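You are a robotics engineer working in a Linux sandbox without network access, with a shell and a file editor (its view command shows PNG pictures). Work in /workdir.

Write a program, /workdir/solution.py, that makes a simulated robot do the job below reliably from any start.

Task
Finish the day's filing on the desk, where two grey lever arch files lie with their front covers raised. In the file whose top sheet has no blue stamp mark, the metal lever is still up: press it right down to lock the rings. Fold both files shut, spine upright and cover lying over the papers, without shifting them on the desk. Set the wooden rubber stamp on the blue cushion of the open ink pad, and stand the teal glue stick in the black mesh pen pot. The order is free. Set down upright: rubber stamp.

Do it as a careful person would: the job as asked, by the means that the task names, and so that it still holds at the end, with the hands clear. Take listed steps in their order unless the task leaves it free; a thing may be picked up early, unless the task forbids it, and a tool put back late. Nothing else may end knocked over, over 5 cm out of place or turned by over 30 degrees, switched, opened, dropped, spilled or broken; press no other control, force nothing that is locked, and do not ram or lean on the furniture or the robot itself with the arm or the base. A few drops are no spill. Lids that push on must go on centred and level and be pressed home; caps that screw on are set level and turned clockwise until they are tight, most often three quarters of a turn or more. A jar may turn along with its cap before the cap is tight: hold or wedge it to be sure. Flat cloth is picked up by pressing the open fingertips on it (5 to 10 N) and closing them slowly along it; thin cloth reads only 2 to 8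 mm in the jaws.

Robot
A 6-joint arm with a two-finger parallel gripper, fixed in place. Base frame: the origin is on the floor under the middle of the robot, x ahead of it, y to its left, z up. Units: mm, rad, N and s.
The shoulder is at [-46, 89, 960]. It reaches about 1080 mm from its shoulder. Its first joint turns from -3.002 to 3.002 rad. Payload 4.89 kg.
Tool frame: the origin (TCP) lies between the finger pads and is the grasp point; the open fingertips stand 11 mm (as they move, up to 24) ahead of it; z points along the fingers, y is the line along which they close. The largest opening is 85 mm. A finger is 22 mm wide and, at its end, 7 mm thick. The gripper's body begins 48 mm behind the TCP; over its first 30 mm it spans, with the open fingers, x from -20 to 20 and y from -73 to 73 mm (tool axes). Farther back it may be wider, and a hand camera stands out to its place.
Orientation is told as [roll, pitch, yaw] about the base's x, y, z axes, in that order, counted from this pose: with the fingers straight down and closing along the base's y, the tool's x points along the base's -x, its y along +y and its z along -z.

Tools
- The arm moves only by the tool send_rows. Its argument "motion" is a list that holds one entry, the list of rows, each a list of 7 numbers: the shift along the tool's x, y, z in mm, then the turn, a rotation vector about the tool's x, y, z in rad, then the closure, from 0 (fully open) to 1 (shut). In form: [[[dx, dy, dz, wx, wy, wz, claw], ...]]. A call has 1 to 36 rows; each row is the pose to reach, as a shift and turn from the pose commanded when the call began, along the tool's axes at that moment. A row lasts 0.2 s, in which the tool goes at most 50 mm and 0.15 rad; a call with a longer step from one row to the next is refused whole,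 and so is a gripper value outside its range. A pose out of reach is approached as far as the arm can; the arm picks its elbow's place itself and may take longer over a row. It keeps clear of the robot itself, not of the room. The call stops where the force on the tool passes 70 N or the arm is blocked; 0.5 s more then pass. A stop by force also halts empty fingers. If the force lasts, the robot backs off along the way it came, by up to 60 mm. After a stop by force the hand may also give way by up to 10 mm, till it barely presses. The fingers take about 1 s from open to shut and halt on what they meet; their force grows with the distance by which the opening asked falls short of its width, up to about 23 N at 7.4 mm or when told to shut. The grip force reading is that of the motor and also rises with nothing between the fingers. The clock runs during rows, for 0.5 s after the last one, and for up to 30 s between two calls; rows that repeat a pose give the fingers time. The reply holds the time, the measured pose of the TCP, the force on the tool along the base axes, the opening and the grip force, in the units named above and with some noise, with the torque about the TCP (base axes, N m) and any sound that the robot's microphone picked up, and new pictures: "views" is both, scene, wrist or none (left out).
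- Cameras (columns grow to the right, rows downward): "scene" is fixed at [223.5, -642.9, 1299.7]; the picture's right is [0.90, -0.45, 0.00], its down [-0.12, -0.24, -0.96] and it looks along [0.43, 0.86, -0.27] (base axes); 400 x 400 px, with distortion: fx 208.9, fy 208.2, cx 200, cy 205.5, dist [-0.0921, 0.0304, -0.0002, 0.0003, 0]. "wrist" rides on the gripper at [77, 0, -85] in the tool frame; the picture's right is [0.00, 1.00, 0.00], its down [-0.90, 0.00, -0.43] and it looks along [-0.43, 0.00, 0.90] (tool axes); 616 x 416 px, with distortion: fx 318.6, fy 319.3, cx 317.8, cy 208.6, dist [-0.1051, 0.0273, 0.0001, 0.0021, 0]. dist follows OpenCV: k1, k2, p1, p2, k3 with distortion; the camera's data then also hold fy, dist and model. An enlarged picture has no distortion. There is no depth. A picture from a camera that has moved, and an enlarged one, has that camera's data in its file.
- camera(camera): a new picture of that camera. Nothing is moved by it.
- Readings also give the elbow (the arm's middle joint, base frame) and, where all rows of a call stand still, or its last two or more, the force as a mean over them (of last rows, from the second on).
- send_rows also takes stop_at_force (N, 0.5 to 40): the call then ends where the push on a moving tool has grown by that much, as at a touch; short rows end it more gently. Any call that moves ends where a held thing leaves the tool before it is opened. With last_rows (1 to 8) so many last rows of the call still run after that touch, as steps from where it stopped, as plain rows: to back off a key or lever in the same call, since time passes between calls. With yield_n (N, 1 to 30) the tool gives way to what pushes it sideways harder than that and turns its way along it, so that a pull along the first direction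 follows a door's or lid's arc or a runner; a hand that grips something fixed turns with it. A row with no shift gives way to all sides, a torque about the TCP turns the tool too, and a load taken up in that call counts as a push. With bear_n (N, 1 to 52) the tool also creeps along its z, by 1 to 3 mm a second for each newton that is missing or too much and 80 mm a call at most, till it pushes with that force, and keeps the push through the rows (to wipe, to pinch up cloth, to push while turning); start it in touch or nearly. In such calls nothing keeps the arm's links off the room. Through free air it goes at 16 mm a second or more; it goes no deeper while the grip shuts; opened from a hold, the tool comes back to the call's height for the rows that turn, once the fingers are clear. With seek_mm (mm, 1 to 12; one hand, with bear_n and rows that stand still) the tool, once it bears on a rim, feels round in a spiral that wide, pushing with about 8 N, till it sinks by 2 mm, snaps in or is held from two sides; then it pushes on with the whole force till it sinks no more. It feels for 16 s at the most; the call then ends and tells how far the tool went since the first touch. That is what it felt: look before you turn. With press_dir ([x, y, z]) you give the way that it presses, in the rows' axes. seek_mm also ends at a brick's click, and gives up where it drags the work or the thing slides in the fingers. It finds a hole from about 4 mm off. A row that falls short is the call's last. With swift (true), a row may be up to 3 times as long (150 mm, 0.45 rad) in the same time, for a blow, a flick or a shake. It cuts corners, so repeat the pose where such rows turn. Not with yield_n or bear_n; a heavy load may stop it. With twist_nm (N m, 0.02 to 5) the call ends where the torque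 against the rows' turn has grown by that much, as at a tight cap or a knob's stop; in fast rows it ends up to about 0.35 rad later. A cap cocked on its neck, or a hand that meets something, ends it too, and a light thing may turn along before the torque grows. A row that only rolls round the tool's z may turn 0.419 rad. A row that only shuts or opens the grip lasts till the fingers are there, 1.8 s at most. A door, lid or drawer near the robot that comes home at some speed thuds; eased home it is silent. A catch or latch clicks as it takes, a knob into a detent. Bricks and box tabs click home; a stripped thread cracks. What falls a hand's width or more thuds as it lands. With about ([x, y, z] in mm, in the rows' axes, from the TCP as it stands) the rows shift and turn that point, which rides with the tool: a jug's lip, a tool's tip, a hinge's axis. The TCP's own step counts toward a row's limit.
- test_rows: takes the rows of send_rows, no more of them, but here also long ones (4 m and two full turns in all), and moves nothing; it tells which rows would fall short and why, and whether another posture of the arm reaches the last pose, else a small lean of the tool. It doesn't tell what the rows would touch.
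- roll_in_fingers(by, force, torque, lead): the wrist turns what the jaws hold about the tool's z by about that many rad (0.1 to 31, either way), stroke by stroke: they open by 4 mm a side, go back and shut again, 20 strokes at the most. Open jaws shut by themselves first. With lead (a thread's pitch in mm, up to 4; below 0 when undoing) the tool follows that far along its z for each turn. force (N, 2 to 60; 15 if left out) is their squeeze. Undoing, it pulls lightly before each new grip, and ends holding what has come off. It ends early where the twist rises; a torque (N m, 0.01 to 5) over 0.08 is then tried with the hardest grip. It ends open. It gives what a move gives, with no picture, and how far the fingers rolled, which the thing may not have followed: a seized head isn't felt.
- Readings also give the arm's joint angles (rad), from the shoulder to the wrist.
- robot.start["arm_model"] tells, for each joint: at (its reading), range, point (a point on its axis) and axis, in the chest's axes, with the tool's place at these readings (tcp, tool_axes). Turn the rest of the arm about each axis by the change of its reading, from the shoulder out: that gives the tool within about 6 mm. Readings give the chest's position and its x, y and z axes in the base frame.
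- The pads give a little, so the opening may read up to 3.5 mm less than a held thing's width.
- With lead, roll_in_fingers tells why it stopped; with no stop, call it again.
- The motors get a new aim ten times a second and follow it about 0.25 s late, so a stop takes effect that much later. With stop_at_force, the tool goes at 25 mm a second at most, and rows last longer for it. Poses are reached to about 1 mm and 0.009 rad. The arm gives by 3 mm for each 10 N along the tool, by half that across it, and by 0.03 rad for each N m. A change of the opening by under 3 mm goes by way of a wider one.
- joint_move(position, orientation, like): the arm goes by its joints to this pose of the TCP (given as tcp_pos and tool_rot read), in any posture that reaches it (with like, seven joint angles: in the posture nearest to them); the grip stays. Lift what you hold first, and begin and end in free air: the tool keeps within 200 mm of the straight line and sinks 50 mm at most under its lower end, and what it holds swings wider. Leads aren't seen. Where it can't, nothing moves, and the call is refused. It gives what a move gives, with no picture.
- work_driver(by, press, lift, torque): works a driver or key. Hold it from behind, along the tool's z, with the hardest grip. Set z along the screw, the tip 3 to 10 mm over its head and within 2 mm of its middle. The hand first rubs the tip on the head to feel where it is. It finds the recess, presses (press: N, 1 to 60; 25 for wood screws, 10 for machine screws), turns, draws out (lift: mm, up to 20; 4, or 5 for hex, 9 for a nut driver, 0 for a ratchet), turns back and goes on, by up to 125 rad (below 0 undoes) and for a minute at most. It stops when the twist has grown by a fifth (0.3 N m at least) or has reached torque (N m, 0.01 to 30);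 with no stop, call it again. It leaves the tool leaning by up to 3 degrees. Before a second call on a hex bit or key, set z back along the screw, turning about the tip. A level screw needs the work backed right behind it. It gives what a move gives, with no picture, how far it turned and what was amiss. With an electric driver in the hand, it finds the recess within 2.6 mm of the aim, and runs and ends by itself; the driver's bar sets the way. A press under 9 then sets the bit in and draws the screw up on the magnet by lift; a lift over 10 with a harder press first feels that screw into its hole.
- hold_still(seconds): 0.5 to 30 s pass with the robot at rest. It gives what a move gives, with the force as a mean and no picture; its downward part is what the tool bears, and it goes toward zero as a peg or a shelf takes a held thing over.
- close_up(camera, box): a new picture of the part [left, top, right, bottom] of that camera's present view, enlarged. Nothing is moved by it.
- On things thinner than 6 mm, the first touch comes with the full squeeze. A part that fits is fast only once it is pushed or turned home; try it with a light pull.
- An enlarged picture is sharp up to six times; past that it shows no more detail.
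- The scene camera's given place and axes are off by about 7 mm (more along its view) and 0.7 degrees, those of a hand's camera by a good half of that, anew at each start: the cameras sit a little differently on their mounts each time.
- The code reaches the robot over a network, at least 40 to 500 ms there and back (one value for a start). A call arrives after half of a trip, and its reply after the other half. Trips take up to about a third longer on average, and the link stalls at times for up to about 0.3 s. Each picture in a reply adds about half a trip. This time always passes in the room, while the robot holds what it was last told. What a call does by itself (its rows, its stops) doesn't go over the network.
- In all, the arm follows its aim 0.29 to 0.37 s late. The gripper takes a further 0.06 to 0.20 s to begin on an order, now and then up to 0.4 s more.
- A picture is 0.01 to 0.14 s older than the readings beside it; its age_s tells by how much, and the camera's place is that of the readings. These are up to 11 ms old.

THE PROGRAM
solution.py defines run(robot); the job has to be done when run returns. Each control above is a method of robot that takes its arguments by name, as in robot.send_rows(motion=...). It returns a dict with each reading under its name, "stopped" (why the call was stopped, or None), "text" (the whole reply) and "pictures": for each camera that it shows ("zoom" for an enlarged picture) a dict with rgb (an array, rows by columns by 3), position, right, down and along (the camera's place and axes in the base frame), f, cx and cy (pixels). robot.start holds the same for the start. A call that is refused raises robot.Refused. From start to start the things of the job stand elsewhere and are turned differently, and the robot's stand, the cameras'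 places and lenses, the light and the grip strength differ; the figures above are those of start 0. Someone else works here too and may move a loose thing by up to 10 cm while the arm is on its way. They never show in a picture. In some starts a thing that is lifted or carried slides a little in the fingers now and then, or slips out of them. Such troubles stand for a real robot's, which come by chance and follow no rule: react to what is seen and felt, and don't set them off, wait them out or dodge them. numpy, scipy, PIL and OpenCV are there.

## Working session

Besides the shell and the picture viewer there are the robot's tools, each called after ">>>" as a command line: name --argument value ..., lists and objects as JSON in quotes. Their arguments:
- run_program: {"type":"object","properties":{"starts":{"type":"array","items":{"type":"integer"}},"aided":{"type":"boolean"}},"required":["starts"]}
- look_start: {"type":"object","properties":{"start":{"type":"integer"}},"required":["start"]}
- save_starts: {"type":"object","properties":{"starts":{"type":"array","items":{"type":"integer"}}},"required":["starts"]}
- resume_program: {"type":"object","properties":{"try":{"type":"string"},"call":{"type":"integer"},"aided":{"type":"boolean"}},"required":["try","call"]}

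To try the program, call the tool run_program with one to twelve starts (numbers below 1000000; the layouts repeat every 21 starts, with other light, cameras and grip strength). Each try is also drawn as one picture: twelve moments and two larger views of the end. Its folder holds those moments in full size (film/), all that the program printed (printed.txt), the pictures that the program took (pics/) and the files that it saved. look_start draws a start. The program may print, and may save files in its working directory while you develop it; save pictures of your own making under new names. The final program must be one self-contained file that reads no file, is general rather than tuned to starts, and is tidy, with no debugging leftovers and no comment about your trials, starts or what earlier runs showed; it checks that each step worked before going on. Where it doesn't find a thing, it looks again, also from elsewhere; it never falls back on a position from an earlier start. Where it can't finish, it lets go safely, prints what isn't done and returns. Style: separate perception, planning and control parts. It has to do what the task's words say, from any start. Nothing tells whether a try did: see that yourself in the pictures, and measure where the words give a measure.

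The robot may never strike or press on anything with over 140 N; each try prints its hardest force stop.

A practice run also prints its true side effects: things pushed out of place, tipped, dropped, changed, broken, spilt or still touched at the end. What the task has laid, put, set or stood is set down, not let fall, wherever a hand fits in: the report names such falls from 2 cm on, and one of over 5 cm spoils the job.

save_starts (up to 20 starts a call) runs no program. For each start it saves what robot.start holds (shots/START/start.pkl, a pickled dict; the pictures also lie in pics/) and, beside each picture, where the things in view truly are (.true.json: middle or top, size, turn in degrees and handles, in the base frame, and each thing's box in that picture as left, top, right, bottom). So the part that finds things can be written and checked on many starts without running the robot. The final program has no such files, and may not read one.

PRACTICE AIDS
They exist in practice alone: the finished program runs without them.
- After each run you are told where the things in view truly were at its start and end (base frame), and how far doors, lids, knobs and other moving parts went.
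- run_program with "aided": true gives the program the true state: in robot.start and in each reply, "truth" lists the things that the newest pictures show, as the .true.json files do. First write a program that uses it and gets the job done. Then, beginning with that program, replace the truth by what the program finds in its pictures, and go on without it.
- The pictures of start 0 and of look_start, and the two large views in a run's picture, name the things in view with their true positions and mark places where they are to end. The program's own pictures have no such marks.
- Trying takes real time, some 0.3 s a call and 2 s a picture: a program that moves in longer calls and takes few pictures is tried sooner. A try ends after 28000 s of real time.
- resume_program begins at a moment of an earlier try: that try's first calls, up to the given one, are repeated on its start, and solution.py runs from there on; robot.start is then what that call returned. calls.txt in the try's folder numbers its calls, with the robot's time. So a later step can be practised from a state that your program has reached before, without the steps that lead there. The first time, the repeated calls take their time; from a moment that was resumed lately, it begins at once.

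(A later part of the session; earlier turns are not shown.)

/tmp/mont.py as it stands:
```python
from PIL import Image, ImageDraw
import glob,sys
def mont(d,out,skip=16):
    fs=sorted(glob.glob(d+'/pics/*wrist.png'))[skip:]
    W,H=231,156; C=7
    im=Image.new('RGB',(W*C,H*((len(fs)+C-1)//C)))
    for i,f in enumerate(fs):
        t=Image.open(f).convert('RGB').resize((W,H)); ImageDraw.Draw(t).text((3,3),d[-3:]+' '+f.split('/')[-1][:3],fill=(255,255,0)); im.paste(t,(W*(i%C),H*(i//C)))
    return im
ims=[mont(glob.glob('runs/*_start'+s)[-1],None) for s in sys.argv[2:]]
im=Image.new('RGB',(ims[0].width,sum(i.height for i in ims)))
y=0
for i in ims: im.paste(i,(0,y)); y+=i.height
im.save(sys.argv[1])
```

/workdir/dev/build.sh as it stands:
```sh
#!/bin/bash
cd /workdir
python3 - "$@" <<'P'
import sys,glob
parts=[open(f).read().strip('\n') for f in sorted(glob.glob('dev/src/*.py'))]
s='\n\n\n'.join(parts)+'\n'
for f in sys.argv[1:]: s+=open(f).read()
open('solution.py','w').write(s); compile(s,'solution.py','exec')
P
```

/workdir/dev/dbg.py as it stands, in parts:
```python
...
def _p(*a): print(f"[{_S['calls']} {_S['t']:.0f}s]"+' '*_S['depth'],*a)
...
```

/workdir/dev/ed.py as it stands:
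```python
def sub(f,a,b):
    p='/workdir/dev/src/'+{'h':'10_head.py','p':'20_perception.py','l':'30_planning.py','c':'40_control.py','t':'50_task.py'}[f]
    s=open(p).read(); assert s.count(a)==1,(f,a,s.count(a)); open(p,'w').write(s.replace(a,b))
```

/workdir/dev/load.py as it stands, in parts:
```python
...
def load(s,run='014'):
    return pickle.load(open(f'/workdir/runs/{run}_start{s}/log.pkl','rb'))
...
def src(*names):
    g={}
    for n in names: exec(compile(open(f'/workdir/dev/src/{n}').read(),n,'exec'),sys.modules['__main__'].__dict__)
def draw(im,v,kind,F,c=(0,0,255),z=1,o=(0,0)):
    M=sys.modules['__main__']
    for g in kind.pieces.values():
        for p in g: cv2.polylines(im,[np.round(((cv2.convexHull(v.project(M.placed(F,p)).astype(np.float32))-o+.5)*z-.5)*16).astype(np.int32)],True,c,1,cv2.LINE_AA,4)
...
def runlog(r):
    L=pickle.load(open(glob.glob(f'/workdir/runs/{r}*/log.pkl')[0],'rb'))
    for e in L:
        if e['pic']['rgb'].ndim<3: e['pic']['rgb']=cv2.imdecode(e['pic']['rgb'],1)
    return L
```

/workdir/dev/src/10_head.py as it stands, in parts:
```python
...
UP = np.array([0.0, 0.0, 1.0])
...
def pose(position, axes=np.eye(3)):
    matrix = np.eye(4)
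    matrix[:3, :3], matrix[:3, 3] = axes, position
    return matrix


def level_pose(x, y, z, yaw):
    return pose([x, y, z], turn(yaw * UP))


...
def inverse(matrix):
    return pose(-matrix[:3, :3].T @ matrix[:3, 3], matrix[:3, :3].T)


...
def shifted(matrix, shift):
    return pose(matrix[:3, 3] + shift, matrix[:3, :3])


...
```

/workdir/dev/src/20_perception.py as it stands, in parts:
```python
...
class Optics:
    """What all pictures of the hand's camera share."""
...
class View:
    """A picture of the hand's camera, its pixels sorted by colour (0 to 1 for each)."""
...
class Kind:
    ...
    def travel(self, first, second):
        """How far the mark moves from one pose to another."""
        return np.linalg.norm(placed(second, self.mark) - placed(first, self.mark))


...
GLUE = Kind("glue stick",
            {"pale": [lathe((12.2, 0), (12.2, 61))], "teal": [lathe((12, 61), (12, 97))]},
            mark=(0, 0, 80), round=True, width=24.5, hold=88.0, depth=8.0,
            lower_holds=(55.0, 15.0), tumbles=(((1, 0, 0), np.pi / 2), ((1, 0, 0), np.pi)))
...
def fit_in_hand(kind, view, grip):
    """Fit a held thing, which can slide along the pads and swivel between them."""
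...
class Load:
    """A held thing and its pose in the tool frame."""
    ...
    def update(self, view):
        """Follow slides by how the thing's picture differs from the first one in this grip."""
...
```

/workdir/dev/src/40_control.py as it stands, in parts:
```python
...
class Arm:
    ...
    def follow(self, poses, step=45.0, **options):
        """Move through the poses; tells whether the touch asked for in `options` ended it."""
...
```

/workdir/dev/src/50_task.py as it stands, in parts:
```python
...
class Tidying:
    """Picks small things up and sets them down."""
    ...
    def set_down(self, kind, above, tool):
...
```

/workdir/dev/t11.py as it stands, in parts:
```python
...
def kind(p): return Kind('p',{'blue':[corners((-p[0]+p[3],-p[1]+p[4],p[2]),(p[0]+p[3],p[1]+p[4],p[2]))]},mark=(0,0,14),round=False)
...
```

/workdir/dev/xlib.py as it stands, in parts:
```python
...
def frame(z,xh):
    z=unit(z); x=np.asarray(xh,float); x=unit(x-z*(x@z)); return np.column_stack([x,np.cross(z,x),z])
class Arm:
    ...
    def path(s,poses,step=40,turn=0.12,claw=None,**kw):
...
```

```bash
cd /workdir; sed -n 122,150p runs/034_start106/trace.txt | grep -v "True q" | cut -c1-160; cat > dev/x11.py <<'E'
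import sys,json; sys.path.insert(0,'/workdir/dev')
from load import *
src('10_head.py','20_perception.py')
np.set_printoptions(precision=2,suppress=True)
L=runlog('034'); e=[x for x in L if x['held']=='glue stick'][0]
def V(p):
    j=json.load(open(p+'.json')); j['rgb']=cv2.imread(p+'.png')[:,:,::-1]
    cam=pose(j['position'],np.column_stack([j[k] for k in ('right','down','along')]))
    e0=e['pic']; cam0=pose(e0['position'],np.column_stack([e0[k] for k in ('right','down','along')]))
    return View(j,Optics(e['wood'],e['mount']),cam@inverse(inverse(e['tool'])@cam0),24.5)
vs=[V('/workdir/runs/029_start106/pics/230_wrist'),V('/workdir/runs/029_start106/pics/235_wrist'),V('/workdir/runs/033_start106/pics/240_wrist')]
ld=Load(GLUE,inverse(vs[0].tool)@level_pose(653.6,-317,750,0))
ims=[]
for v,n in zip(vs,('029_start106/pics/230','029_start106/pics/235','033_start106/pics/240')):
    s=fit_in_hand(GLUE,v,ld.grip if ld.seen is None else ld.seen)
    print('tool',v.tool[:3,3],'q',round(s.quality,2),'shown',round(s.shown,2),'seen base',s.frame[:3,3],'axis',s.frame[:3,2],'travel',ld.seen is not None and GLUE.travel(ld.seen,inverse(v.tool)@s.frame))
    ld.update(v); print('  grip base',(v.tool@ld.grip)[:3,3])
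    im=cv2.imread('/workdir/runs/'+n+'_wrist.png'); o=np.array([240,210]); z=4
    c=cv2.resize(im[210:370,240:390],None,fx=z,fy=z,interpolation=cv2.INTER_CUBIC); c=np.clip(c*1.6,0,255).astype(np.uint8)
    draw(c,v,GLUE,s.frame,z=z,o=o)
    t=cv2.resize((v.colours['teal']*200*(0.3+0.7*v.clear)+55*v.clear).astype(np.uint8)[210:370,240:390],None,fx=z,fy=z); 
    ims.append(np.vstack([c,cv2.cvtColor(t,cv2.COLOR_GRAY2BGR)]))
cv2.imwrite('/tmp/f.png',np.hstack(ims))
E
python3 dev/x11.py
```

```text
[217 334s] fold file[ 474.9 -614.3]
[221 357s]   fit 1 [ 475.3 -615.8  751.1] [-45.2   0.  108. ] [0.38]
[221 357s]   fit 1 [ 472.  -617.6  751. ] [-45.2  70.5 108.3] [0.63]
[221 357s]   fit 1 [ 474.6 -615.3  750.9] [-45.2  93.1  99.5] [0.98]
[221 357s] fold file[ 985.1 -106.2]
[225 364s]   fit 1 [ 986.2 -107.7  751.1] [-45.2  -0.2 105. ] [0.39]
[225 364s]   fit 1 [ 982.3 -111.6  750.9] [-45.2  70.5 108.4] [0.54]
[225 364s]   fit 1 [ 986.  -108.1  750.7] [-45.2  93.1  99.4] [0.99]
[225 364s] put_away rubber stamp
[225 364s]  inspect ink pad
[229 368s]  inspect rubber stamp
[233 370s] put_away glue stick
[233 370s]  inspect pen pot
[237 374s]  inspect glue stick
tool [ 640.91 -314.2   847.88] q 0.84 shown 0.89 seen base [ 656.83 -318.91  749.42] axis [-0.03  0.01  1.  ] travel False
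  grip base [ 653.43 -317.63  750.01]
tool [ 890.05 -618.07  961.68] q 0.89 shown 0.87 seen base [ 905.9  -623.05  861.44] axis [-0.08  0.02  1.  ] travel 4.699943883411759
  grip base [ 902.61 -621.47  863.82]
tool [ 890.46 -618.37  872.19] q 0.91 shown 0.86 seen base [ 906.17 -623.24  772.76] axis [-0.08  0.02  1.  ] travel 4.545092047265331
  grip base [ 903.03 -621.86  774.34]
```

View /tmp/f.png

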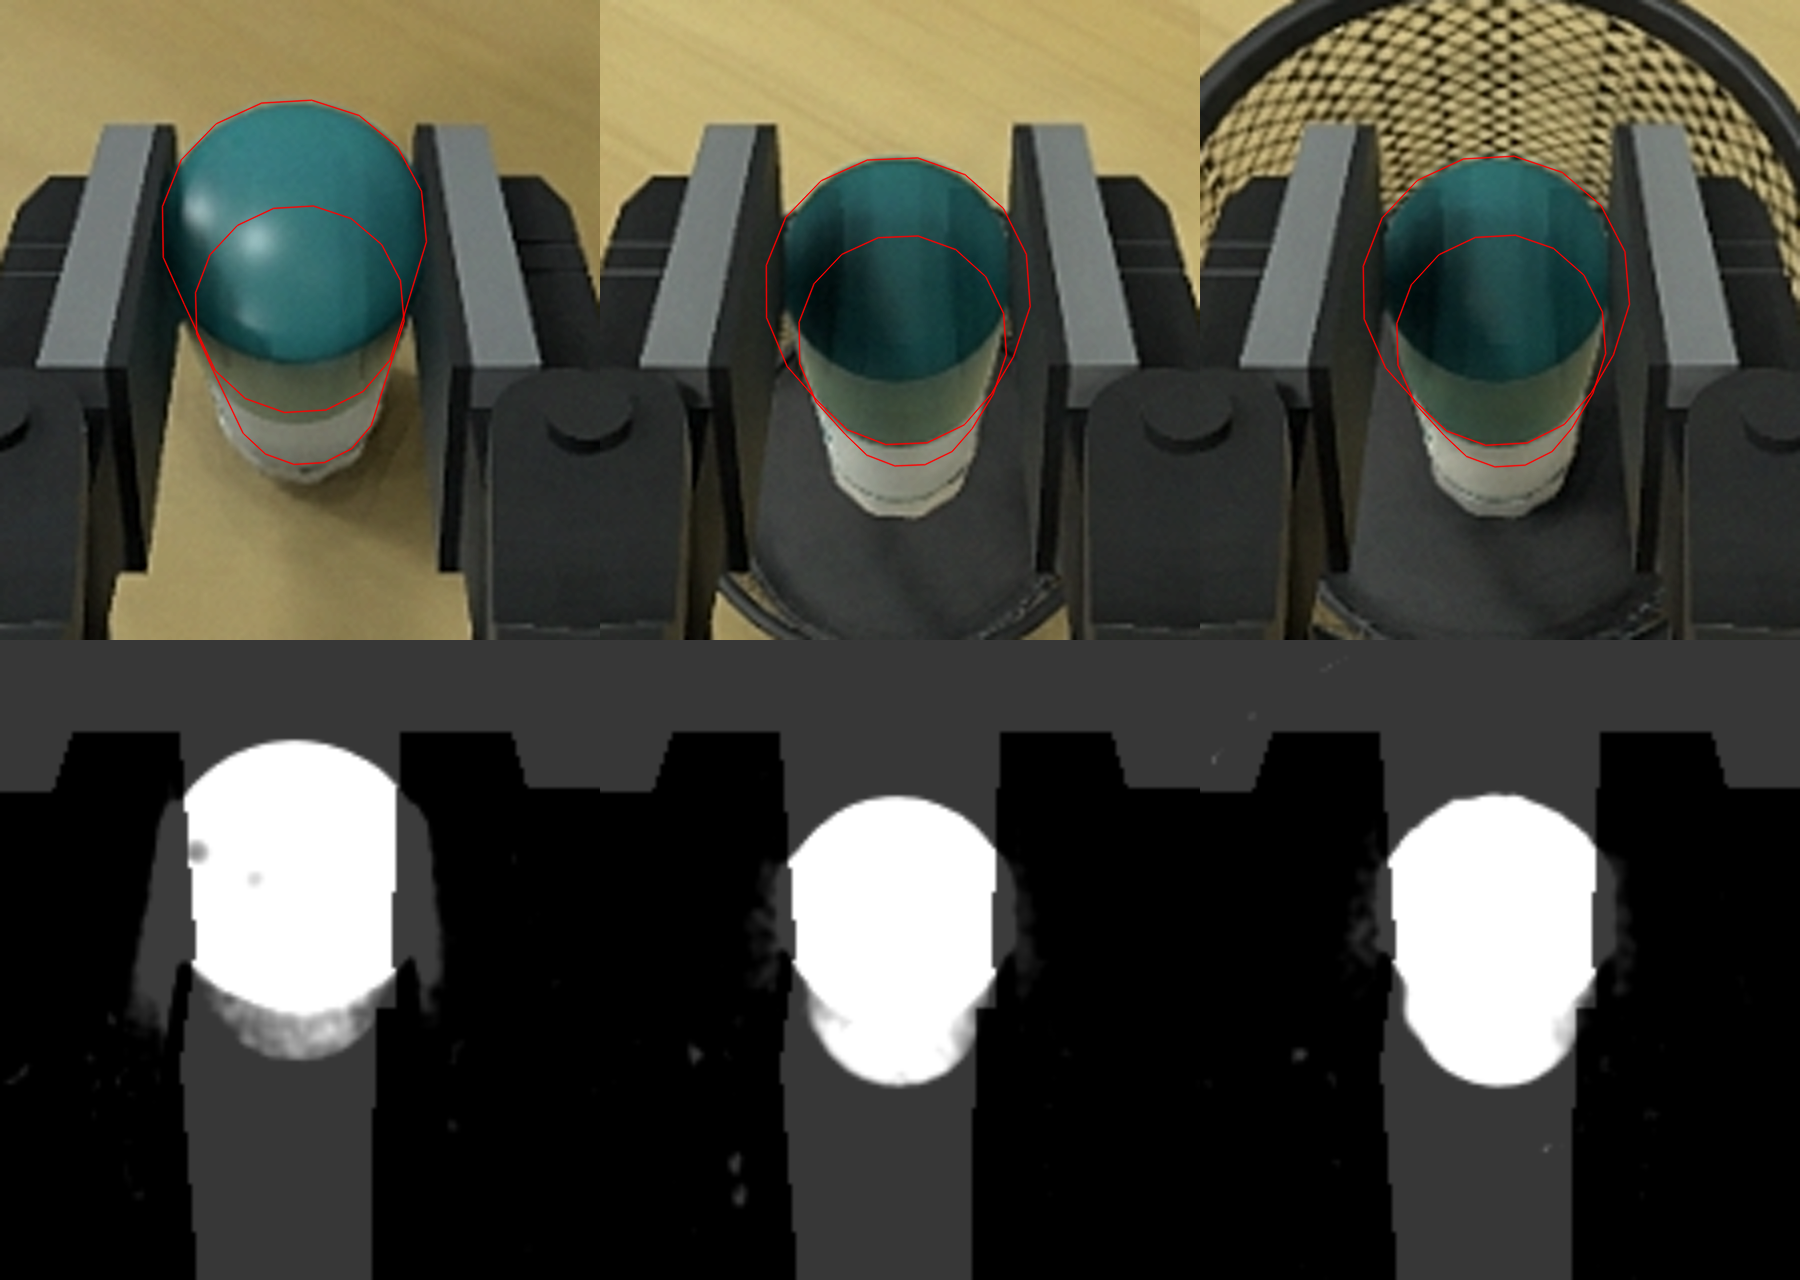

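```bash
cd /workdir/dev; grep -n "^HOVER\|^LIFT\|^SPARES" src/*.py; python3 - <<'E'
from ed import sub
sub('h','''RELEASE = 7.0                       # how much wider than a thing the fingers open to let it go
''','''RELEASE = 7.0                       # how much wider than a thing the fingers open to let it go
SLIDE = 28.0                        # how far a thing can slide down in the fingers and stay held
''')
sub('t','''    def set_down(self, kind, above, tool):
        self.arm.follow([above], 5.0)
        if self.arm.follow([shifted(tool, 15.0 * UP)], 5.0, stop_at_force=2.5):
''','''    def set_down(self, kind, above, tool):
        """Lower the held thing till it stands; one that has slid in the fingers lands early."""
        self.arm.follow([above], 5.0)
        if self.arm.follow([shifted(tool, SLIDE * UP)], 5.0, stop_at_force=2.5):
''')
E
cat > early.py <<'E'


# ---- development: every landing comes 20 mm earlier than planned
_sd0=Tidying.set_down
def _early(self,kind,above,tool):
    lk=self.lookout; low=shifted(tool,-20*UP); lk.load.grip=inverse(low)@tool@lk.load.grip
    _p('INJECT early',kind.name,tool[:3,3]); return _sd0(self,kind,above,low)
Tidying.set_down=_early
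E
cd ..; dev/build.sh dev/dbg.py dev/early.py
```

```text
src/30_planning.py:343:LIFT = 60.0
src/30_planning.py:344:HOVER = 30.0
src/30_planning.py:345:SPARES = (26.0, 13.0)               # how much wider than a thing the fingers open to pick it up
```

>>> run_program --starts '[104,106]' --aided true

```text
start 104: the program ran to its end; ended at 402 s after 241 calls; force stops 0; side effects: none; picture: runs/035_start104/film.png
truly, at the start (base frame, mm): voucher file spine middle [537.0, -628.0, 751.0], turned to 0.0 degrees (shut 90.0, open 0.0); bill file spine middle [1021.0, -144.0, 751.0], turned to 0.0 degrees (shut 90.0, open 0.0); rubber stamp middle [577.0, -421.0, 789.0], turned -58.0 degrees; ink pad top [739.0, -669.0, 764.0], turned 57.0 degrees; glue stick middle [547.0, -511.0, 798.0], turned 124.0 degrees; pen pot middle [676.0, -342.0, 799.0], turned -45.0 degrees; voucher file cover middle [528.0, -632.0, 887.0], turned to 108.0 degrees (shut 101.0, open 0.0)
truly, at the end (base frame, mm): voucher file spine middle [513.0, -654.0, 787.0], turned to 91.0 degrees (shut 90.0, open 0.0); bill file spine middle [996.0, -172.0, 787.0], turned to 91.8 degrees (shut 90.0, open 0.0); rubber stamp middle [741.0, -669.0, 803.0], turned -122.0 degrees; ink pad top [739.0, -669.0, 764.0], turned 57.0 degrees; glue stick middle [677.0, -342.0, 802.0], turned 139.0 degrees; pen pot middle [676.0, -342.0, 799.0], turned -45.0 degrees; bill file cover middle [894.0, -269.0, 789.0], turned to 101.0 degrees (shut 101.0, open 0.0)
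truly, parts that move: voucher file spine turns from 90 (shut) to 0 (open) degrees: 0 at the start, 0 to 91 on the way, 91 at the end; bill file spine turns from 90 (shut) to 0 (open) degrees: 0 at the start, 0 to 92.1 on the way, 91.8 at the end; voucher file cover turns from 101 (shut) to 0 (open) degrees: 108 at the start, 102.5 to 108 on the way, 102.5 at the end; voucher file lever turns from 0 (shut) to 68 (open) degrees: 68 at the start, -0 to 68 on the way, -0 at the end; voucher file arches turns from 0 (shut) to 25 (open) degrees: 24 at the start, -0 to 24 on the way, -0 at the end; bill file cover turns from 101 (shut) to 0 (open) degrees: 108 at the start, 100.7 to 108 on the way, 101 at the end; bill file arches turns from 0 (shut) to 25 (open) degrees: -0 at the start, -0 to -0 on the way, -0 at the end; bill file lever turns from 0 (shut) to 68 (open) degrees: -0 at the start, -0 to -0 on the way, -0 at the end

start 106: the program ran to its end; ended at 356 s after 241 calls; force stops 0; side effects: none; picture: runs/035_start106/film.png
truly, at the start (base frame, mm): voucher file lever middle [446.0, -643.0, 814.0], turned to 68.0 degrees (shut 0.0, open 68.0); voucher file spine middle [502.0, -592.0, 751.0], turned to 0.0 degrees (shut 90.0, open 0.0); bill file spine middle [1011.0, -83.0, 751.0], turned to 0.0 degrees (shut 90.0, open 0.0); rubber stamp middle [543.0, -433.0, 789.0], turned 78.0 degrees; ink pad top [794.0, -453.0, 764.0], turned 110.0 degrees; glue stick middle [653.0, -317.0, 798.0], turned 161.0 degrees; pen pot middle [904.0, -621.0, 799.0], turned -87.0 degrees; voucher file cover middle [493.0, -596.0, 887.0], turned to 108.0 degrees (shut 101.0, open 0.0)
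truly, at the end (base frame, mm): voucher file spine middle [477.0, -620.0, 787.0], turned to 91.8 degrees (shut 90.0, open 0.0); bill file spine middle [987.0, -109.0, 787.0], turned to 90.7 degrees (shut 90.0, open 0.0); rubber stamp middle [795.0, -453.0, 803.0], turned 110.0 degrees; ink pad top [794.0, -453.0, 764.0], turned 110.0 degrees; glue stick middle [901.0, -623.0, 802.0], turned 162.0 degrees; pen pot middle [903.0, -622.0, 799.0], turned -86.0 degrees; ink pad middle [760.0, -465.0, 758.0], turned 110.0 degrees
truly, parts that move: voucher file lever turns from 0 (shut) to 68 (open) degrees: 68 at the start, -0 to 68 on the way, -0 at the end; voucher file spine turns from 90 (shut) to 0 (open) degrees: 0 at the start, 0 to 91.8 on the way, 91.8 at the end; bill file spine turns from 90 (shut) to 0 (open) degrees: 0 at the start, 0 to 90.7 on the way, 90.7 at the end; voucher file cover turns from 101 (shut) to 0 (open) degrees: 108 at the start, 101.7 to 108 on the way, 101.7 at the end; voucher file arches turns from 0 (shut) to 25 (open) degrees: 24 at the start, -0 to 24 on the way, -0 at the end; bill file cover turns from 101 (shut) to 0 (open) degrees: 108 at the start, 101.8 to 108 on the way, 102.1 at the end; bill file arches turns from 0 (shut) to 25 (open) degrees: -0 at the start, -0 to -0 on the way, -0 at the end; bill file lever turns from 0 (shut) to 68 (open) degrees: -0 at the start, -0 to -0 on the way, -0 at the end
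```

```bash
cd /workdir; dev/build.sh; diff dev/clean_v1.py solution.py; for d in $(ls -d runs/* | tail -2); do echo $d; grep -A4 "INJECT" $d/trace.txt | cut -c1-150; grep "TROUBLE\|heard: thud" $d/trace.txt | cut -c1-150; done
```

```text
46a47
> SLIDE = 28.0                        # how far a thing can slide down in the fingers and stay held
1791a1793
>         """Lower the held thing till it stands; one that has slid in the fingers lands early."""
1793c1795
<         if self.arm.follow([shifted(tool, 15.0 * UP)], 5.0, stop_at_force=2.5):
---
>         if self.arm.follow([shifted(tool, SLIDE * UP)], 5.0, stop_at_force=2.5):
runs/035_start104
[162 294s]   INJECT early rubber stamp [ 737.06 -666.86  834.5 ]
[162 294s]   set_down rubber stamp  
[165 300s]     stop: stopped in row 8: the force on the tool changed by as much a [ 736.6 -667.1  834.5] [0.8, -0.1, 0.0]
[168 305s]  inspect ink pad
[173 317s]    rubb True q0.83 s1.6 d4.2 [ 743.8 -670.   764. ] y58 t0 true [741.0, -669.0, 803.0] y-122.0 t0
--
[200 351s]   INJECT early glue stick [ 678.74 -342.01  857.6 ]
[200 351s]   set_down glue stick  
[203 360s]     stop: stopped in row 8: the force on the tool changed by as much a [ 678.4 -342.1  858. ] [0.3, -0.2, 0.7]
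[206 365s]  inspect pen pot
[210 368s]    rubb True q0.76 s0.6 d2.9 [ 744.9 -673.6  764. ] y69 t0 true [741.0, -669.0, 803.0] y-122.0 t0
runs/035_start106
[161 253s]   INJECT early rubber stamp [ 796.46 -454.18  834.7 ]
[161 253s]   set_down rubber stamp  
[164 258s]     stop: stopped in row 8: the force on the tool changed by as much a [ 796.8 -454.5  834.7] [-0.1, -0.1, 0.8]
[167 263s]  inspect ink pad
[171 265s]    rubb True q0.96 s1.3 d2.2 [ 797.7 -452.9  764. ] y111 t0 true [795.0, -453.0, 803.0] y110.0 t0
--
[199 304s]   INJECT early glue stick [ 889.96 -617.75  851.4 ]
[199 304s]   set_down glue stick  
[202 312s]     stop: stopped in row 8: the force on the tool changed by as much a [ 890.1 -618.7  851.2] [-0.2, 0.2, 0.7]
[205 317s]  inspect pen pot
[210 327s]    glue True q0.74 s1.0 d3.3 [ 903.8 -623.9  754. ] y0 t0 true [901.0, -623.0, 802.0] y162.0 t0
```

```bash
cd /workdir; cp solution.py dev/clean_v2.py; md5sum solution.py; tail -8 solution.py
```

```text
ef7168ad2a52f43d5acd22ead9ad3059  solution.py
            self.lookout.stand_back()


def run(robot):
    clerk = Clerk(robot)
    clerk.work()
    for line in clerk.undone:
        print("Not done:", line)
```

>>> run_program --starts '[201,202,203,204,205,206,207,208,209,210,211]'

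```text
start 201: the program ran to its end; ended at 356 s after 239 calls; force stops 0; side effects: none; picture: runs/036_start201/film.png
truly, at the start (base frame, mm): voucher file spine middle [674.0, -164.0, 751.0], turned to 0.0 degrees (shut 90.0, open 0.0); bill file spine middle [674.0, 513.0, 751.0], turned to 0.0 degrees (shut 90.0, open 0.0); rubber stamp middle [619.0, -37.0, 789.0], turned -34.0 degrees; ink pad top [1006.0, 67.0, 764.0], turned 147.0 degrees; glue stick middle [605.0, -105.0, 798.0], turned 153.0 degrees; pen pot middle [561.0, 87.0, 799.0], turned -82.0 degrees; voucher file cover middle [670.0, -173.0, 887.0], turned to 108.0 degrees (shut 101.0, open 0.0)
truly, at the end (base frame, mm): voucher file spine middle [676.0, -201.0, 787.0], turned to 91.0 degrees (shut 90.0, open 0.0); bill file spine middle [675.0, 477.0, 787.0], turned to 90.7 degrees (shut 90.0, open 0.0); rubber stamp middle [1010.0, 65.0, 803.0], turned -33.0 degrees; ink pad top [1006.0, 67.0, 764.0], turned 147.0 degrees; glue stick middle [563.0, 88.0, 802.0], turned 168.0 degrees; pen pot middle [561.0, 87.0, 799.0], turned -83.0 degrees
truly, parts that move: voucher file spine turns from 90 (shut) to 0 (open) degrees: 0 at the start, 0 to 91 on the way, 91 at the end; bill file spine turns from 90 (shut) to 0 (open) degrees: 0 at the start, 0 to 90.7 on the way, 90.7 at the end; voucher file cover turns from 101 (shut) to 0 (open) degrees: 108 at the start, 102 to 108 on the way, 102.5 at the end; voucher file lever turns from 0 (shut) to 68 (open) degrees: 68 at the start, -0 to 68 on the way, -0 at the end; bill file cover turns from 101 (shut) to 0 (open) degrees: 108 at the start, 101.9 to 108 on the way, 102.1 at the end; bill file arches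 turns from 0 (shut) to 25 (open) degrees: -0 at the start, -0 to -0 on the way, -0 at the end; bill file lever turns from 0 (shut) to 68 (open) degrees: -0 at the start, -0 to -0 on the way, -0 at the end; voucher file arches turns from 0 (shut) to 25 (open) degrees: 24 at the start, -0 to 24 on the way, -0 at the end

start 202: the program ran to its end; ended at 454 s after 301 calls; force stops 0; side effects: none; picture: runs/036_start202/film.png
truly, at the start (base frame, mm): voucher file spine middle [557.0, 537.0, 751.0], turned to 0.0 degrees (shut 90.0, open 0.0); bill file spine middle [135.0, 959.0, 751.0], turned to 0.0 degrees (shut 90.0, open 0.0); rubber stamp middle [422.0, 583.0, 789.0], turned 38.0 degrees; ink pad top [513.0, 624.0, 764.0], turned -45.0 degrees; glue stick middle [378.0, 706.0, 798.0], turned 157.0 degrees; pen pot middle [455.0, 733.0, 799.0], turned -45.0 degrees; voucher file cover middle [561.0, 528.0, 887.0], turned to 108.0 degrees (shut 101.0, open 0.0)
truly, at the end (base frame, mm): voucher file spine middle [584.0, 513.0, 787.0], turned to 91.0 degrees (shut 90.0, open 0.0); bill file spine middle [163.0, 933.0, 787.0], turned to 90.6 degrees (shut 90.0, open 0.0); rubber stamp middle [512.0, 625.0, 803.0], turned -47.0 degrees; ink pad top [513.0, 624.0, 764.0], turned -45.0 degrees; glue stick middle [455.0, 733.0, 802.0], turned 156.0 degrees; pen pot middle [455.0, 733.0, 799.0], turned -45.0 degrees; ink pad middle [538.0, 650.0, 758.0], turned -45.0 degrees; bill file cover middle [260.0, 831.0, 789.0], turned to 102.2 degrees (shut 101.0, open 0.0); voucher file arches middle [598.0, 493.0, 787.0], turned to -0.0 degrees (shut 0.0, open 25.0); bill file middle [261.0, 831.0, 776.0], turned -45.0 degrees
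truly, parts that move: voucher file spine turns from 90 (shut) to 0 (open) degrees: 0 at the start, 0 to 91 on the way, 91 at the end; bill file spine turns from 90 (shut) to 0 (open) degrees: 0 at the start, 0 to 90.8 on the way, 90.6 at the end; voucher file cover turns from 101 (shut) to 0 (open) degrees: 108 at the start, 102.5 to 108 on the way, 102.5 at the end; voucher file lever turns from 0 (shut) to 68 (open) degrees: 68 at the start, -0 to 68 on the way, -0 at the end; voucher file arches turns from 0 (shut) to 25 (open) degrees: 24 at the start, -0 to 24 on the way, -0 at the end; bill file cover turns from 101 (shut) to 0 (open) degrees: 108 at the start, 101.8 to 108 on the way, 102.2 at the end; bill file arches turns from 0 (shut) to 25 (open) degrees: -0 at the start, -0 to -0 on the way, -0 at the end; bill file lever turns from 0 (shut) to 68 (open) degrees: -0 at the start, -0 to -0 on the way, -0 at the end

start 203: the program ran to its end; ended at 399 s after 241 calls; force stops 0; side effects: none; picture: runs/036_start203/film.png
truly, at the start (base frame, mm): voucher file spine middle [774.0, -64.0, 751.0], turned to 0.0 degrees (shut 90.0, open 0.0); bill file spine middle [774.0, 653.0, 751.0], turned to 0.0 degrees (shut 90.0, open 0.0); rubber stamp middle [687.0, 57.0, 789.0], turned 143.0 degrees; ink pad top [916.0, 51.0, 764.0], turned -76.0 degrees; glue stick middle [692.0, 235.0, 798.0], turned 124.0 degrees; pen pot middle [987.0, 221.0, 799.0], turned 171.0 degrees; voucher file cover middle [770.0, -73.0, 887.0], turned to 108.0 degrees (shut 101.0, open 0.0)
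truly, at the end (base frame, mm): voucher file spine middle [776.0, -100.0, 787.0], turned to 91.0 degrees (shut 90.0, open 0.0); bill file spine middle [775.0, 617.0, 787.0], turned to 90.5 degrees (shut 90.0, open 0.0); rubber stamp middle [915.0, 53.0, 803.0], turned 105.0 degrees; ink pad top [916.0, 51.0, 764.0], turned -76.0 degrees; glue stick middle [987.0, 222.0, 802.0], turned 124.0 degrees; pen pot middle [987.0, 221.0, 799.0], turned 171.0 degrees; ink pad middle [951.0, 60.0, 758.0], turned -76.0 degrees
truly, parts that move: voucher file spine turns from 90 (shut) to 0 (open) degrees: 0 at the start, 0 to 91 on the way, 91 at the end; bill file spine turns from 90 (shut) to 0 (open) degrees: 0 at the start, 0 to 90.5 on the way, 90.5 at the end; voucher file cover turns from 101 (shut) to 0 (open) degrees: 108 at the start, 102.1 to 108 on the way, 102.5 at the end; voucher file lever turns from 0 (shut) to 68 (open) degrees: 68 at the start, -0 to 68 on the way, -0 at the end; bill file cover turns from 101 (shut) to 0 (open) degrees: 108 at the start, 101.9 to 108 on the way, 102.3 at the end; bill file arches turns from 0 (shut) to 25 (open) degrees: -0 at the start, -0 to -0 on the way, -0 at the end; bill file lever turns from 0 (shut) to 68 (open) degrees: -0 at the start, -0 to -0 on the way, -0 at the end; voucher file arches turns from 0 (shut) to 25 (open) degrees: 24 at the start, -0 to 24 on the way, -0 at the end

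start 204: the program ran to its end; ended at 443 s after 264 calls; force stops 0; side effects: none; picture: runs/036_start204/film.png
truly, at the start (base frame, mm): voucher file lever middle [376.0, -714.0, 814.0], turned to 68.0 degrees (shut 0.0, open 68.0); voucher file spine middle [431.0, -663.0, 751.0], turned to 0.0 degrees (shut 90.0, open 0.0); bill file spine middle [856.0, -238.0, 751.0], turned to 0.0 degrees (shut 90.0, open 0.0); rubber stamp middle [468.0, -516.0, 789.0], turned 77.0 degrees; ink pad top [713.0, -725.0, 764.0], turned 16.0 degrees; glue stick middle [552.0, -439.0, 798.0], turned -111.0 degrees; pen pot middle [579.0, -590.0, 799.0], turned -62.0 degrees; voucher file cover middle [422.0, -667.0, 887.0], turned to 108.0 degrees (shut 101.0, open 0.0); voucher file arches middle [396.0, -693.0, 789.0], turned to 24.0 degrees (shut 0.0, open 25.0)
truly, at the end (base frame, mm): voucher file spine middle [407.0, -689.0, 787.0], turned to 91.0 degrees (shut 90.0, open 0.0); bill file spine middle [829.0, -268.0, 787.0], turned to 92.1 degrees (shut 90.0, open 0.0); rubber stamp middle [712.0, -726.0, 803.0], turned 15.0 degrees; ink pad top [713.0, -725.0, 764.0], turned 16.0 degrees; glue stick middle [579.0, -591.0, 802.0], turned -111.0 degrees; pen pot middle [579.0, -590.0, 799.0], turned -62.0 degrees; voucher file arches middle [387.0, -703.0, 787.0], turned to -0.0 degrees (shut 0.0, open 25.0); ink pad middle [703.0, -690.0, 758.0], turned 16.0 degrees; bill file cover middle [727.0, -365.0, 789.0], turned to 100.7 degrees (shut 101.0, open 0.0)
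truly, parts that move: voucher file lever turns from 0 (shut) to 68 (open) degrees: 68 at the start, -0 to 68 on the way, -0 at the end; voucher file spine turns from 90 (shut) to 0 (open) degrees: 0 at the start, 0 to 91 on the way, 91 at the end; bill file spine turns from 90 (shut) to 0 (open) degrees: 0 at the start, 0 to 92.2 on the way, 92.1 at the end; voucher file cover turns from 101 (shut) to 0 (open) degrees: 108 at the start, 102.5 to 108 on the way, 102.5 at the end; voucher file arches turns from 0 (shut) to 25 (open) degrees: 24 at the start, -0 to 24 on the way, -0 at the end; bill file cover turns from 101 (shut) to 0 (open) degrees: 108 at the start, 100.6 to 108 on the way, 100.7 at the end; bill file arches turns from 0 (shut) to 25 (open) degrees: -0 at the start, -0 to -0 on the way, -0 at the end; bill file lever turns from 0 (shut) to 68 (open) degrees: -0 at the start, -0 to -0 on the way, -0 at the end

start 205: the program ran to its end; ended at 386 s after 239 calls; force stops 0; side effects: none; picture: runs/036_start205/film.png
truly, at the start (base frame, mm): voucher file spine middle [674.0, -164.0, 751.0], turned to 0.0 degrees (shut 90.0, open 0.0); bill file spine middle [674.0, 512.0, 751.0], turned to 0.0 degrees (shut 90.0, open 0.0); rubber stamp middle [617.0, 56.0, 789.0], turned 20.0 degrees; ink pad top [726.0, -20.0, 764.0], turned 3.0 degrees; glue stick middle [551.0, -67.0, 798.0], turned -53.0 degrees; pen pot middle [903.0, -31.0, 799.0], turned -109.0 degrees; voucher file cover middle [670.0, -173.0, 887.0], turned to 108.0 degrees (shut 101.0, open 0.0); ink pad middle [724.0, 16.0, 758.0], turned 3.0 degrees
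truly, at the end (base frame, mm): voucher file spine middle [675.0, -201.0, 787.0], turned to 91.0 degrees (shut 90.0, open 0.0); bill file spine middle [674.0, 473.0, 787.0], turned to 92.4 degrees (shut 90.0, open 0.0); rubber stamp middle [728.0, -19.0, 803.0], turned 1.0 degrees; ink pad top [726.0, -20.0, 764.0], turned 3.0 degrees; glue stick middle [904.0, -31.0, 802.0], turned -38.0 degrees; pen pot middle [903.0, -31.0, 799.0], turned -109.0 degrees; ink pad middle [724.0, 16.0, 758.0], turned 3.0 degrees; voucher file arches middle [671.0, -225.0, 787.0], turned to -0.0 degrees (shut 0.0, open 25.0)
truly, parts that move: voucher file spine turns from 90 (shut) to 0 (open) degrees: 0 at the start, 0 to 91 on the way, 91 at the end; bill file spine turns from 90 (shut) to 0 (open) degrees: 0 at the start, 0 to 92.5 on the way, 92.4 at the end; voucher file cover turns from 101 (shut) to 0 (open) degrees: 108 at the start, 102.1 to 108 on the way, 102.5 at the end; voucher file lever turns from 0 (shut) to 68 (open) degrees: 68 at the start, -0 to 68 on the way, -0 at the end; bill file cover turns from 101 (shut) to 0 (open) degrees: 108 at the start, 100.3 to 108 on the way, 100.4 at the end; bill file arches turns from 0 (shut) to 25 (open) degrees: -0 at the start, -0 to -0 on the way, -0 at the end; bill file lever turns from 0 (shut) to 68 (open) degrees: -0 at the start, -0 to -0 on the way, -0 at the end; voucher file arches turns from 0 (shut) to 25 (open) degrees: 24 at the start, -0 to 24 on the way, -0 at the end

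start 206: the program ran to its end; ended at 365 s after 242 calls; force stops 0; side effects: none; picture: runs/036_start206/film.png
truly, at the start (base frame, mm): voucher file lever middle [376.0, -643.0, 814.0], turned to 68.0 degrees (shut 0.0, open 68.0); voucher file spine middle [431.0, -592.0, 751.0], turned to 0.0 degrees (shut 90.0, open 0.0); bill file spine middle [938.0, -85.0, 751.0], turned to 0.0 degrees (shut 90.0, open 0.0); rubber stamp middle [503.0, -438.0, 789.0], turned -116.0 degrees; ink pad top [621.0, -548.0, 764.0], turned 27.0 degrees; glue stick middle [552.0, -345.0, 798.0], turned 65.0 degrees; pen pot middle [702.0, -647.0, 799.0], turned 84.0 degrees; voucher file cover middle [422.0, -596.0, 887.0], turned to 108.0 degrees (shut 101.0, open 0.0)
truly, at the end (base frame, mm): voucher file spine middle [407.0, -618.0, 787.0], turned to 91.0 degrees (shut 90.0, open 0.0); rubber stamp middle [622.0, -546.0, 803.0], turned -153.0 degrees; ink pad top [621.0, -548.0, 764.0], turned 27.0 degrees; glue stick middle [703.0, -647.0, 802.0], turned 63.0 degrees; pen pot middle [702.0, -647.0, 799.0], turned 84.0 degrees; ink pad middle [605.0, -516.0, 758.0], turned 27.0 degrees; voucher file arches middle [387.0, -633.0, 787.0], turned to -0.0 degrees (shut 0.0, open 25.0)
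truly, parts that move: voucher file lever turns from 0 (shut) to 68 (open) degrees: 68 at the start, -0 to 68 on the way, -0 at the end; voucher file spine turns from 90 (shut) to 0 (open) degrees: 0 at the start, 0 to 91 on the way, 91 at the end; bill file spine turns from 90 (shut) to 0 (open) degrees: 0 at the start, 0 to 91 on the way, 90.6 at the end; voucher file cover turns from 101 (shut) to 0 (open) degrees: 108 at the start, 102.5 to 108 on the way, 102.5 at the end; voucher file arches turns from 0 (shut) to 25 (open) degrees: 24 at the start, -0 to 24 on the way, -0 at the end; bill file cover turns from 101 (shut) to 0 (open) degrees: 108 at the start, 101.8 to 108 on the way, 102.2 at the end; bill file arches turns from 0 (shut) to 25 (open) degrees: -0 at the start, -0 to -0 on the way, -0 at the end; bill file lever turns from 0 (shut) to 68 (open) degrees: -0 at the start, -0 to -0 on the way, -0 at the end

start 207: the program ran to its end; ended at 389 s after 244 calls; force stops 0; side effects: none; picture: runs/036_start207/film.png
truly, at the start (base frame, mm): voucher file lever middle [411.0, -608.0, 814.0], turned to 68.0 degrees (shut 0.0, open 68.0); voucher file spine middle [467.0, -557.0, 751.0], turned to 0.0 degrees (shut 90.0, open 0.0); bill file spine middle [933.0, -90.0, 751.0], turned to 0.0 degrees (shut 90.0, open 0.0); rubber stamp middle [537.0, -386.0, 789.0], turned 97.0 degrees; ink pad top [848.0, -557.0, 764.0], turned 139.0 degrees; glue stick middle [471.0, -474.0, 798.0], turned -174.0 degrees; pen pot middle [707.0, -410.0, 799.0], turned -135.0 degrees; voucher file cover middle [458.0, -561.0, 887.0], turned to 108.0 degrees (shut 101.0, open 0.0); cash voucher middle [341.0, -676.0, 753.0], its own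 corners [[302.0, -504.0, 753.0], [154.0, -653.0, 753.0], [365.0, -862.0, 753.0], [513.0, -713.0, 753.0]], 100% lying open; cash voucher middle [343.0, -678.0, 753.0], its own corners [[308.0, -505.0, 753.0], [157.0, -651.0, 753.0], [364.0, -865.0, 753.0], [515.0, -719.0, 753.0]], 100% lying open; cash voucher middle [344.0, -682.0, 754.0], its own corners [[309.0, -510.0, 753.0], [158.0, -656.0, 753.0], [365.0, -869.0, 753.0], [516.0, -723.0, 753.0]], 100% lying open; voucher file middle [339.0, -679.0, 776.0], turned -135.0 degrees; voucher file arches middle [431.0, -587.0, 789.0], turned to 24.0 degrees (shut 0.0, open 25.0)
truly, at the end (base frame, mm): voucher file spine middle [442.0, -582.0, 787.0], turned to 91.0 degrees (shut 90.0, open 0.0); bill file spine middle [910.0, -116.0, 787.0], turned to 90.5 degrees (shut 90.0, open 0.0); rubber stamp middle [849.0, -559.0, 803.0], turned 138.0 degrees; ink pad top [848.0, -557.0, 764.0], turned 139.0 degrees; glue stick middle [709.0, -410.0, 802.0], turned -160.0 degrees; pen pot middle [707.0, -410.0, 799.0], turned -135.0 degrees; bill file cover middle [807.0, -213.0, 789.0], turned to 102.3 degrees (shut 101.0, open 0.0); ink pad middle [824.0, -584.0, 758.0], turned 139.0 degrees; bill file middle [807.0, -213.0, 776.0], turned -135.0 degrees
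truly, parts that move: voucher file lever turns from 0 (shut) to 68 (open) degrees: 68 at the start, -0 to 68 on the way, -0 at the end; voucher file spine turns from 90 (shut) to 0 (open) degrees: 0 at the start, 0 to 91 on the way, 91 at the end; bill file spine turns from 90 (shut) to 0 (open) degrees: 0 at the start, 0 to 90.8 on the way, 90.5 at the end; voucher file cover turns from 101 (shut) to 0 (open) degrees: 108 at the start, 102.2 to 108 on the way, 102.5 at the end; voucher file arches turns from 0 (shut) to 25 (open) degrees: 24 at the start, -0 to 24 on the way, -0 at the end; bill file cover turns from 101 (shut) to 0 (open) degrees: 108 at the start, 101.9 to 108 on the way, 102.3 at the end; bill file arches turns from 0 (shut) to 25 (open) degrees: -0 at the start, -0 to -0 on the way, -0 at the end; bill file lever turns from 0 (shut) to 68 (open) degrees: -0 at the start, -0 to -0 on the way, -0 at the end

start 208: the program ran to its end; ended at 476 s after 241 calls; force stops 0; side effects: none; picture: runs/036_start208/film.png
truly, at the start (base frame, mm): voucher file spine middle [628.0, 467.0, 751.0], turned to 0.0 degrees (shut 90.0, open 0.0); bill file spine middle [126.0, 968.0, 751.0], turned to 0.0 degrees (shut 90.0, open 0.0); rubber stamp middle [386.0, 536.0, 789.0], turned 119.0 degrees; ink pad top [589.0, 604.0, 764.0], turned 46.0 degrees; glue stick middle [448.0, 484.0, 798.0], turned -50.0 degrees; pen pot middle [636.0, 819.0, 799.0], turned 92.0 degrees; voucher file cover middle [632.0, 457.0, 887.0], turned to 108.0 degrees (shut 101.0, open 0.0); voucher file arches middle [658.0, 431.0, 789.0], turned to 24.0 degrees (shut 0.0, open 25.0); ink pad middle [563.0, 629.0, 758.0], turned 46.0 degrees
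truly, at the end (base frame, mm): voucher file spine middle [654.0, 441.0, 787.0], turned to 91.0 degrees (shut 90.0, open 0.0); bill file spine middle [154.0, 943.0, 787.0], turned to 91.4 degrees (shut 90.0, open 0.0); rubber stamp middle [589.0, 605.0, 803.0], turned 45.0 degrees; ink pad top [589.0, 604.0, 764.0], turned 46.0 degrees; glue stick middle [636.0, 818.0, 802.0], turned -36.0 degrees; pen pot middle [636.0, 819.0, 799.0], turned 92.0 degrees; ink pad middle [563.0, 629.0, 758.0], turned 46.0 degrees
truly, parts that move: voucher file spine turns from 90 (shut) to 0 (open) degrees: 0 at the start, 0 to 91 on the way, 91 at the end; bill file spine turns from 90 (shut) to 0 (open) degrees: 0 at the start, 0 to 91.5 on the way, 91.4 at the end; voucher file cover turns from 101 (shut) to 0 (open) degrees: 108 at the start, 102.2 to 108 on the way, 102.5 at the end; voucher file arches turns from 0 (shut) to 25 (open) degrees: 24 at the start, -0 to 24 on the way, -0 at the end; voucher file lever turns from 0 (shut) to 68 (open) degrees: 68 at the start, -0 to 68 on the way, -0 at the end; bill file cover turns from 101 (shut) to 0 (open) degrees: 108 at the start, 101.3 to 108 on the way, 101.4 at the end; bill file arches turns from 0 (shut) to 25 (open) degrees: -0 at the start, -0 to -0 on the way, -0 at the end; bill file lever turns from 0 (shut) to 68 (open) degrees: -0 at the start, -0 to -0 on the way, -0 at the end

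start 209: the program ran to its end; ended at 364 s after 244 calls; force stops 0; side effects: none; picture: runs/036_start209/film.png
truly, at the start (base frame, mm): voucher file spine middle [537.0, -628.0, 751.0], turned to 0.0 degrees (shut 90.0, open 0.0); bill file spine middle [1021.0, -144.0, 751.0], turned to 0.0 degrees (shut 90.0, open 0.0); rubber stamp middle [577.0, -421.0, 789.0], turned -58.0 degrees; ink pad top [739.0, -669.0, 764.0], turned 57.0 degrees; glue stick middle [547.0, -511.0, 798.0], turned 124.0 degrees; pen pot middle [676.0, -342.0, 799.0], turned -45.0 degrees
truly, at the end (base frame, mm): voucher file spine middle [513.0, -655.0, 787.0], turned to 91.0 degrees (shut 90.0, open 0.0); bill file spine middle [997.0, -171.0, 787.0], turned to 92.0 degrees (shut 90.0, open 0.0); rubber stamp middle [740.0, -668.0, 803.0], turned -123.0 degrees; ink pad top [739.0, -669.0, 764.0], turned 57.0 degrees; glue stick middle [676.0, -343.0, 802.0], turned 139.0 degrees; pen pot middle [676.0, -342.0, 799.0], turned -45.0 degrees; bill file cover middle [894.0, -269.0, 789.0], turned to 100.8 degrees (shut 101.0, open 0.0)
truly, parts that move: voucher file spine turns from 90 (shut) to 0 (open) degrees: 0 at the start, 0 to 91.6 on the way, 91 at the end; bill file spine turns from 90 (shut) to 0 (open) degrees: 0 at the start, 0 to 92.4 on the way, 92 at the end; voucher file lever turns from 0 (shut) to 68 (open) degrees: 68 at the start, -0 to 68 on the way, -0 at the end; bill file cover turns from 101 (shut) to 0 (open) degrees: 108 at the start, 100.4 to 108 on the way, 100.8 at the end; bill file arches turns from 0 (shut) to 25 (open) degrees: -0 at the start, -0 to -0 on the way, -0 at the end; bill file lever turns from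 0 (shut) to 68 (open) degrees: -0 at the start, -0 to -0 on the way, -0 at the end; voucher file cover turns from 101 (shut) to 0 (open) degrees: 108 at the start, 101.8 to 108 on the way, 102.5 at the end; voucher file arches turns from 0 (shut) to 25 (open) degrees: 24 at the start, -0 to 24 on the way, -0 at the end

start 210: the program ran to its end; ended at 408 s after 249 calls; force stops 0; side effects: none; picture: runs/036_start210/film.png
truly, at the start (base frame, mm): voucher file spine middle [875.0, 219.0, 751.0], turned to 0.0 degrees (shut 90.0, open 0.0); bill file spine middle [400.0, 694.0, 751.0], turned to 0.0 degrees (shut 90.0, open 0.0); rubber stamp middle [643.0, 272.0, 789.0], turned 122.0 degrees; ink pad top [728.0, 321.0, 764.0], turned -132.0 degrees; glue stick middle [709.0, 504.0, 798.0], turned 142.0 degrees; pen pot middle [905.0, 479.0, 799.0], turned 31.0 degrees; bill file cover middle [405.0, 684.0, 888.0], turned to 108.0 degrees (shut 101.0, open 0.0)
truly, at the end (base frame, mm): voucher file spine middle [902.0, 195.0, 787.0], turned to 91.0 degrees (shut 90.0, open 0.0); bill file spine middle [429.0, 669.0, 787.0], turned to 90.5 degrees (shut 90.0, open 0.0); rubber stamp middle [729.0, 321.0, 803.0], turned 48.0 degrees; ink pad top [728.0, 321.0, 764.0], turned -132.0 degrees; glue stick middle [906.0, 481.0, 802.0], turned 127.0 degrees; pen pot middle [905.0, 479.0, 799.0], turned 31.0 degrees; ink pad middle [755.0, 297.0, 758.0], turned -132.0 degrees; voucher file arches middle [917.0, 175.0, 787.0], turned to -0.0 degrees (shut 0.0, open 25.0)
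truly, parts that move: voucher file spine turns from 90 (shut) to 0 (open) degrees: 0 at the start, 0 to 91.1 on the way, 91 at the end; bill file spine turns from 90 (shut) to 0 (open) degrees: 0 at the start, 0 to 90.8 on the way, 90.5 at the end; bill file cover turns from 101 (shut) to 0 (open) degrees: 108 at the start, 101.8 to 108 on the way, 102.3 at the end; bill file arches turns from 0 (shut) to 25 (open) degrees: -0 at the start, -0 to -0 on the way, -0 at the end; bill file lever turns from 0 (shut) to 68 (open) degrees: -0 at the start, -0 to -0 on the way, -0 at the end; voucher file cover turns from 101 (shut) to 0 (open) degrees: 108 at the start, 102.2 to 108 on the way, 102.5 at the end; voucher file arches turns from 0 (shut) to 25 (open) degrees: 24 at the start, -0 to 24 on the way, -0 at the end; voucher file lever turns from 0 (shut) to 68 (open) degrees: 68 at the start, -0 to 68 on the way, -0 at the end

start 211: the program ran to its end; ended at 388 s after 241 calls; force stops 0; side effects: none; picture: runs/036_start211/film.png
truly, at the start (base frame, mm): voucher file spine middle [502.0, -592.0, 751.0], turned to 0.0 degrees (shut 90.0, open 0.0); bill file spine middle [1011.0, -83.0, 751.0], turned to 0.0 degrees (shut 90.0, open 0.0); rubber stamp middle [543.0, -433.0, 789.0], turned 78.0 degrees; ink pad top [794.0, -453.0, 764.0], turned 110.0 degrees; glue stick middle [653.0, -317.0, 798.0], turned 161.0 degrees; pen pot middle [904.0, -621.0, 799.0], turned -87.0 degrees; voucher file cover middle [493.0, -596.0, 887.0], turned to 108.0 degrees (shut 101.0, open 0.0)
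truly, at the end (base frame, mm): voucher file spine middle [477.0, -619.0, 787.0], turned to 91.0 degrees (shut 90.0, open 0.0); rubber stamp middle [795.0, -452.0, 803.0], turned 111.0 degrees; ink pad top [794.0, -453.0, 764.0], turned 110.0 degrees; glue stick middle [901.0, -622.0, 802.0], turned 165.0 degrees; pen pot middle [904.0, -621.0, 799.0], turned -87.0 degrees; ink pad middle [760.0, -465.0, 758.0], turned 110.0 degrees
truly, parts that move: voucher file spine turns from 90 (shut) to 0 (open) degrees: 0 at the start, 0 to 91 on the way, 91 at the end; bill file spine turns from 90 (shut) to 0 (open) degrees: 0 at the start, 0 to 92.1 on the way, 91.7 at the end; voucher file cover turns from 101 (shut) to 0 (open) degrees: 108 at the start, 102.5 to 108 on the way, 102.5 at the end; voucher file lever turns from 0 (shut) to 68 (open) degrees: 68 at the start, -0 to 68 on the way, -0 at the end; bill file cover turns from 101 (shut) to 0 (open) degrees: 108 at the start, 100.7 to 108 on the way, 101 at the end; bill file arches turns from 0 (shut) to 25 (open) degrees: -0 at the start, -0 to -0 on the way, -0 at the end; bill file lever turns from 0 (shut) to 68 (open) degrees: -0 at the start, -0 to -0 on the way, -0 at the end; voucher file arches turns from 0 (shut) to 25 (open) degrees: 24 at the start, -0 to 24 on the way, -0 at the end
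```

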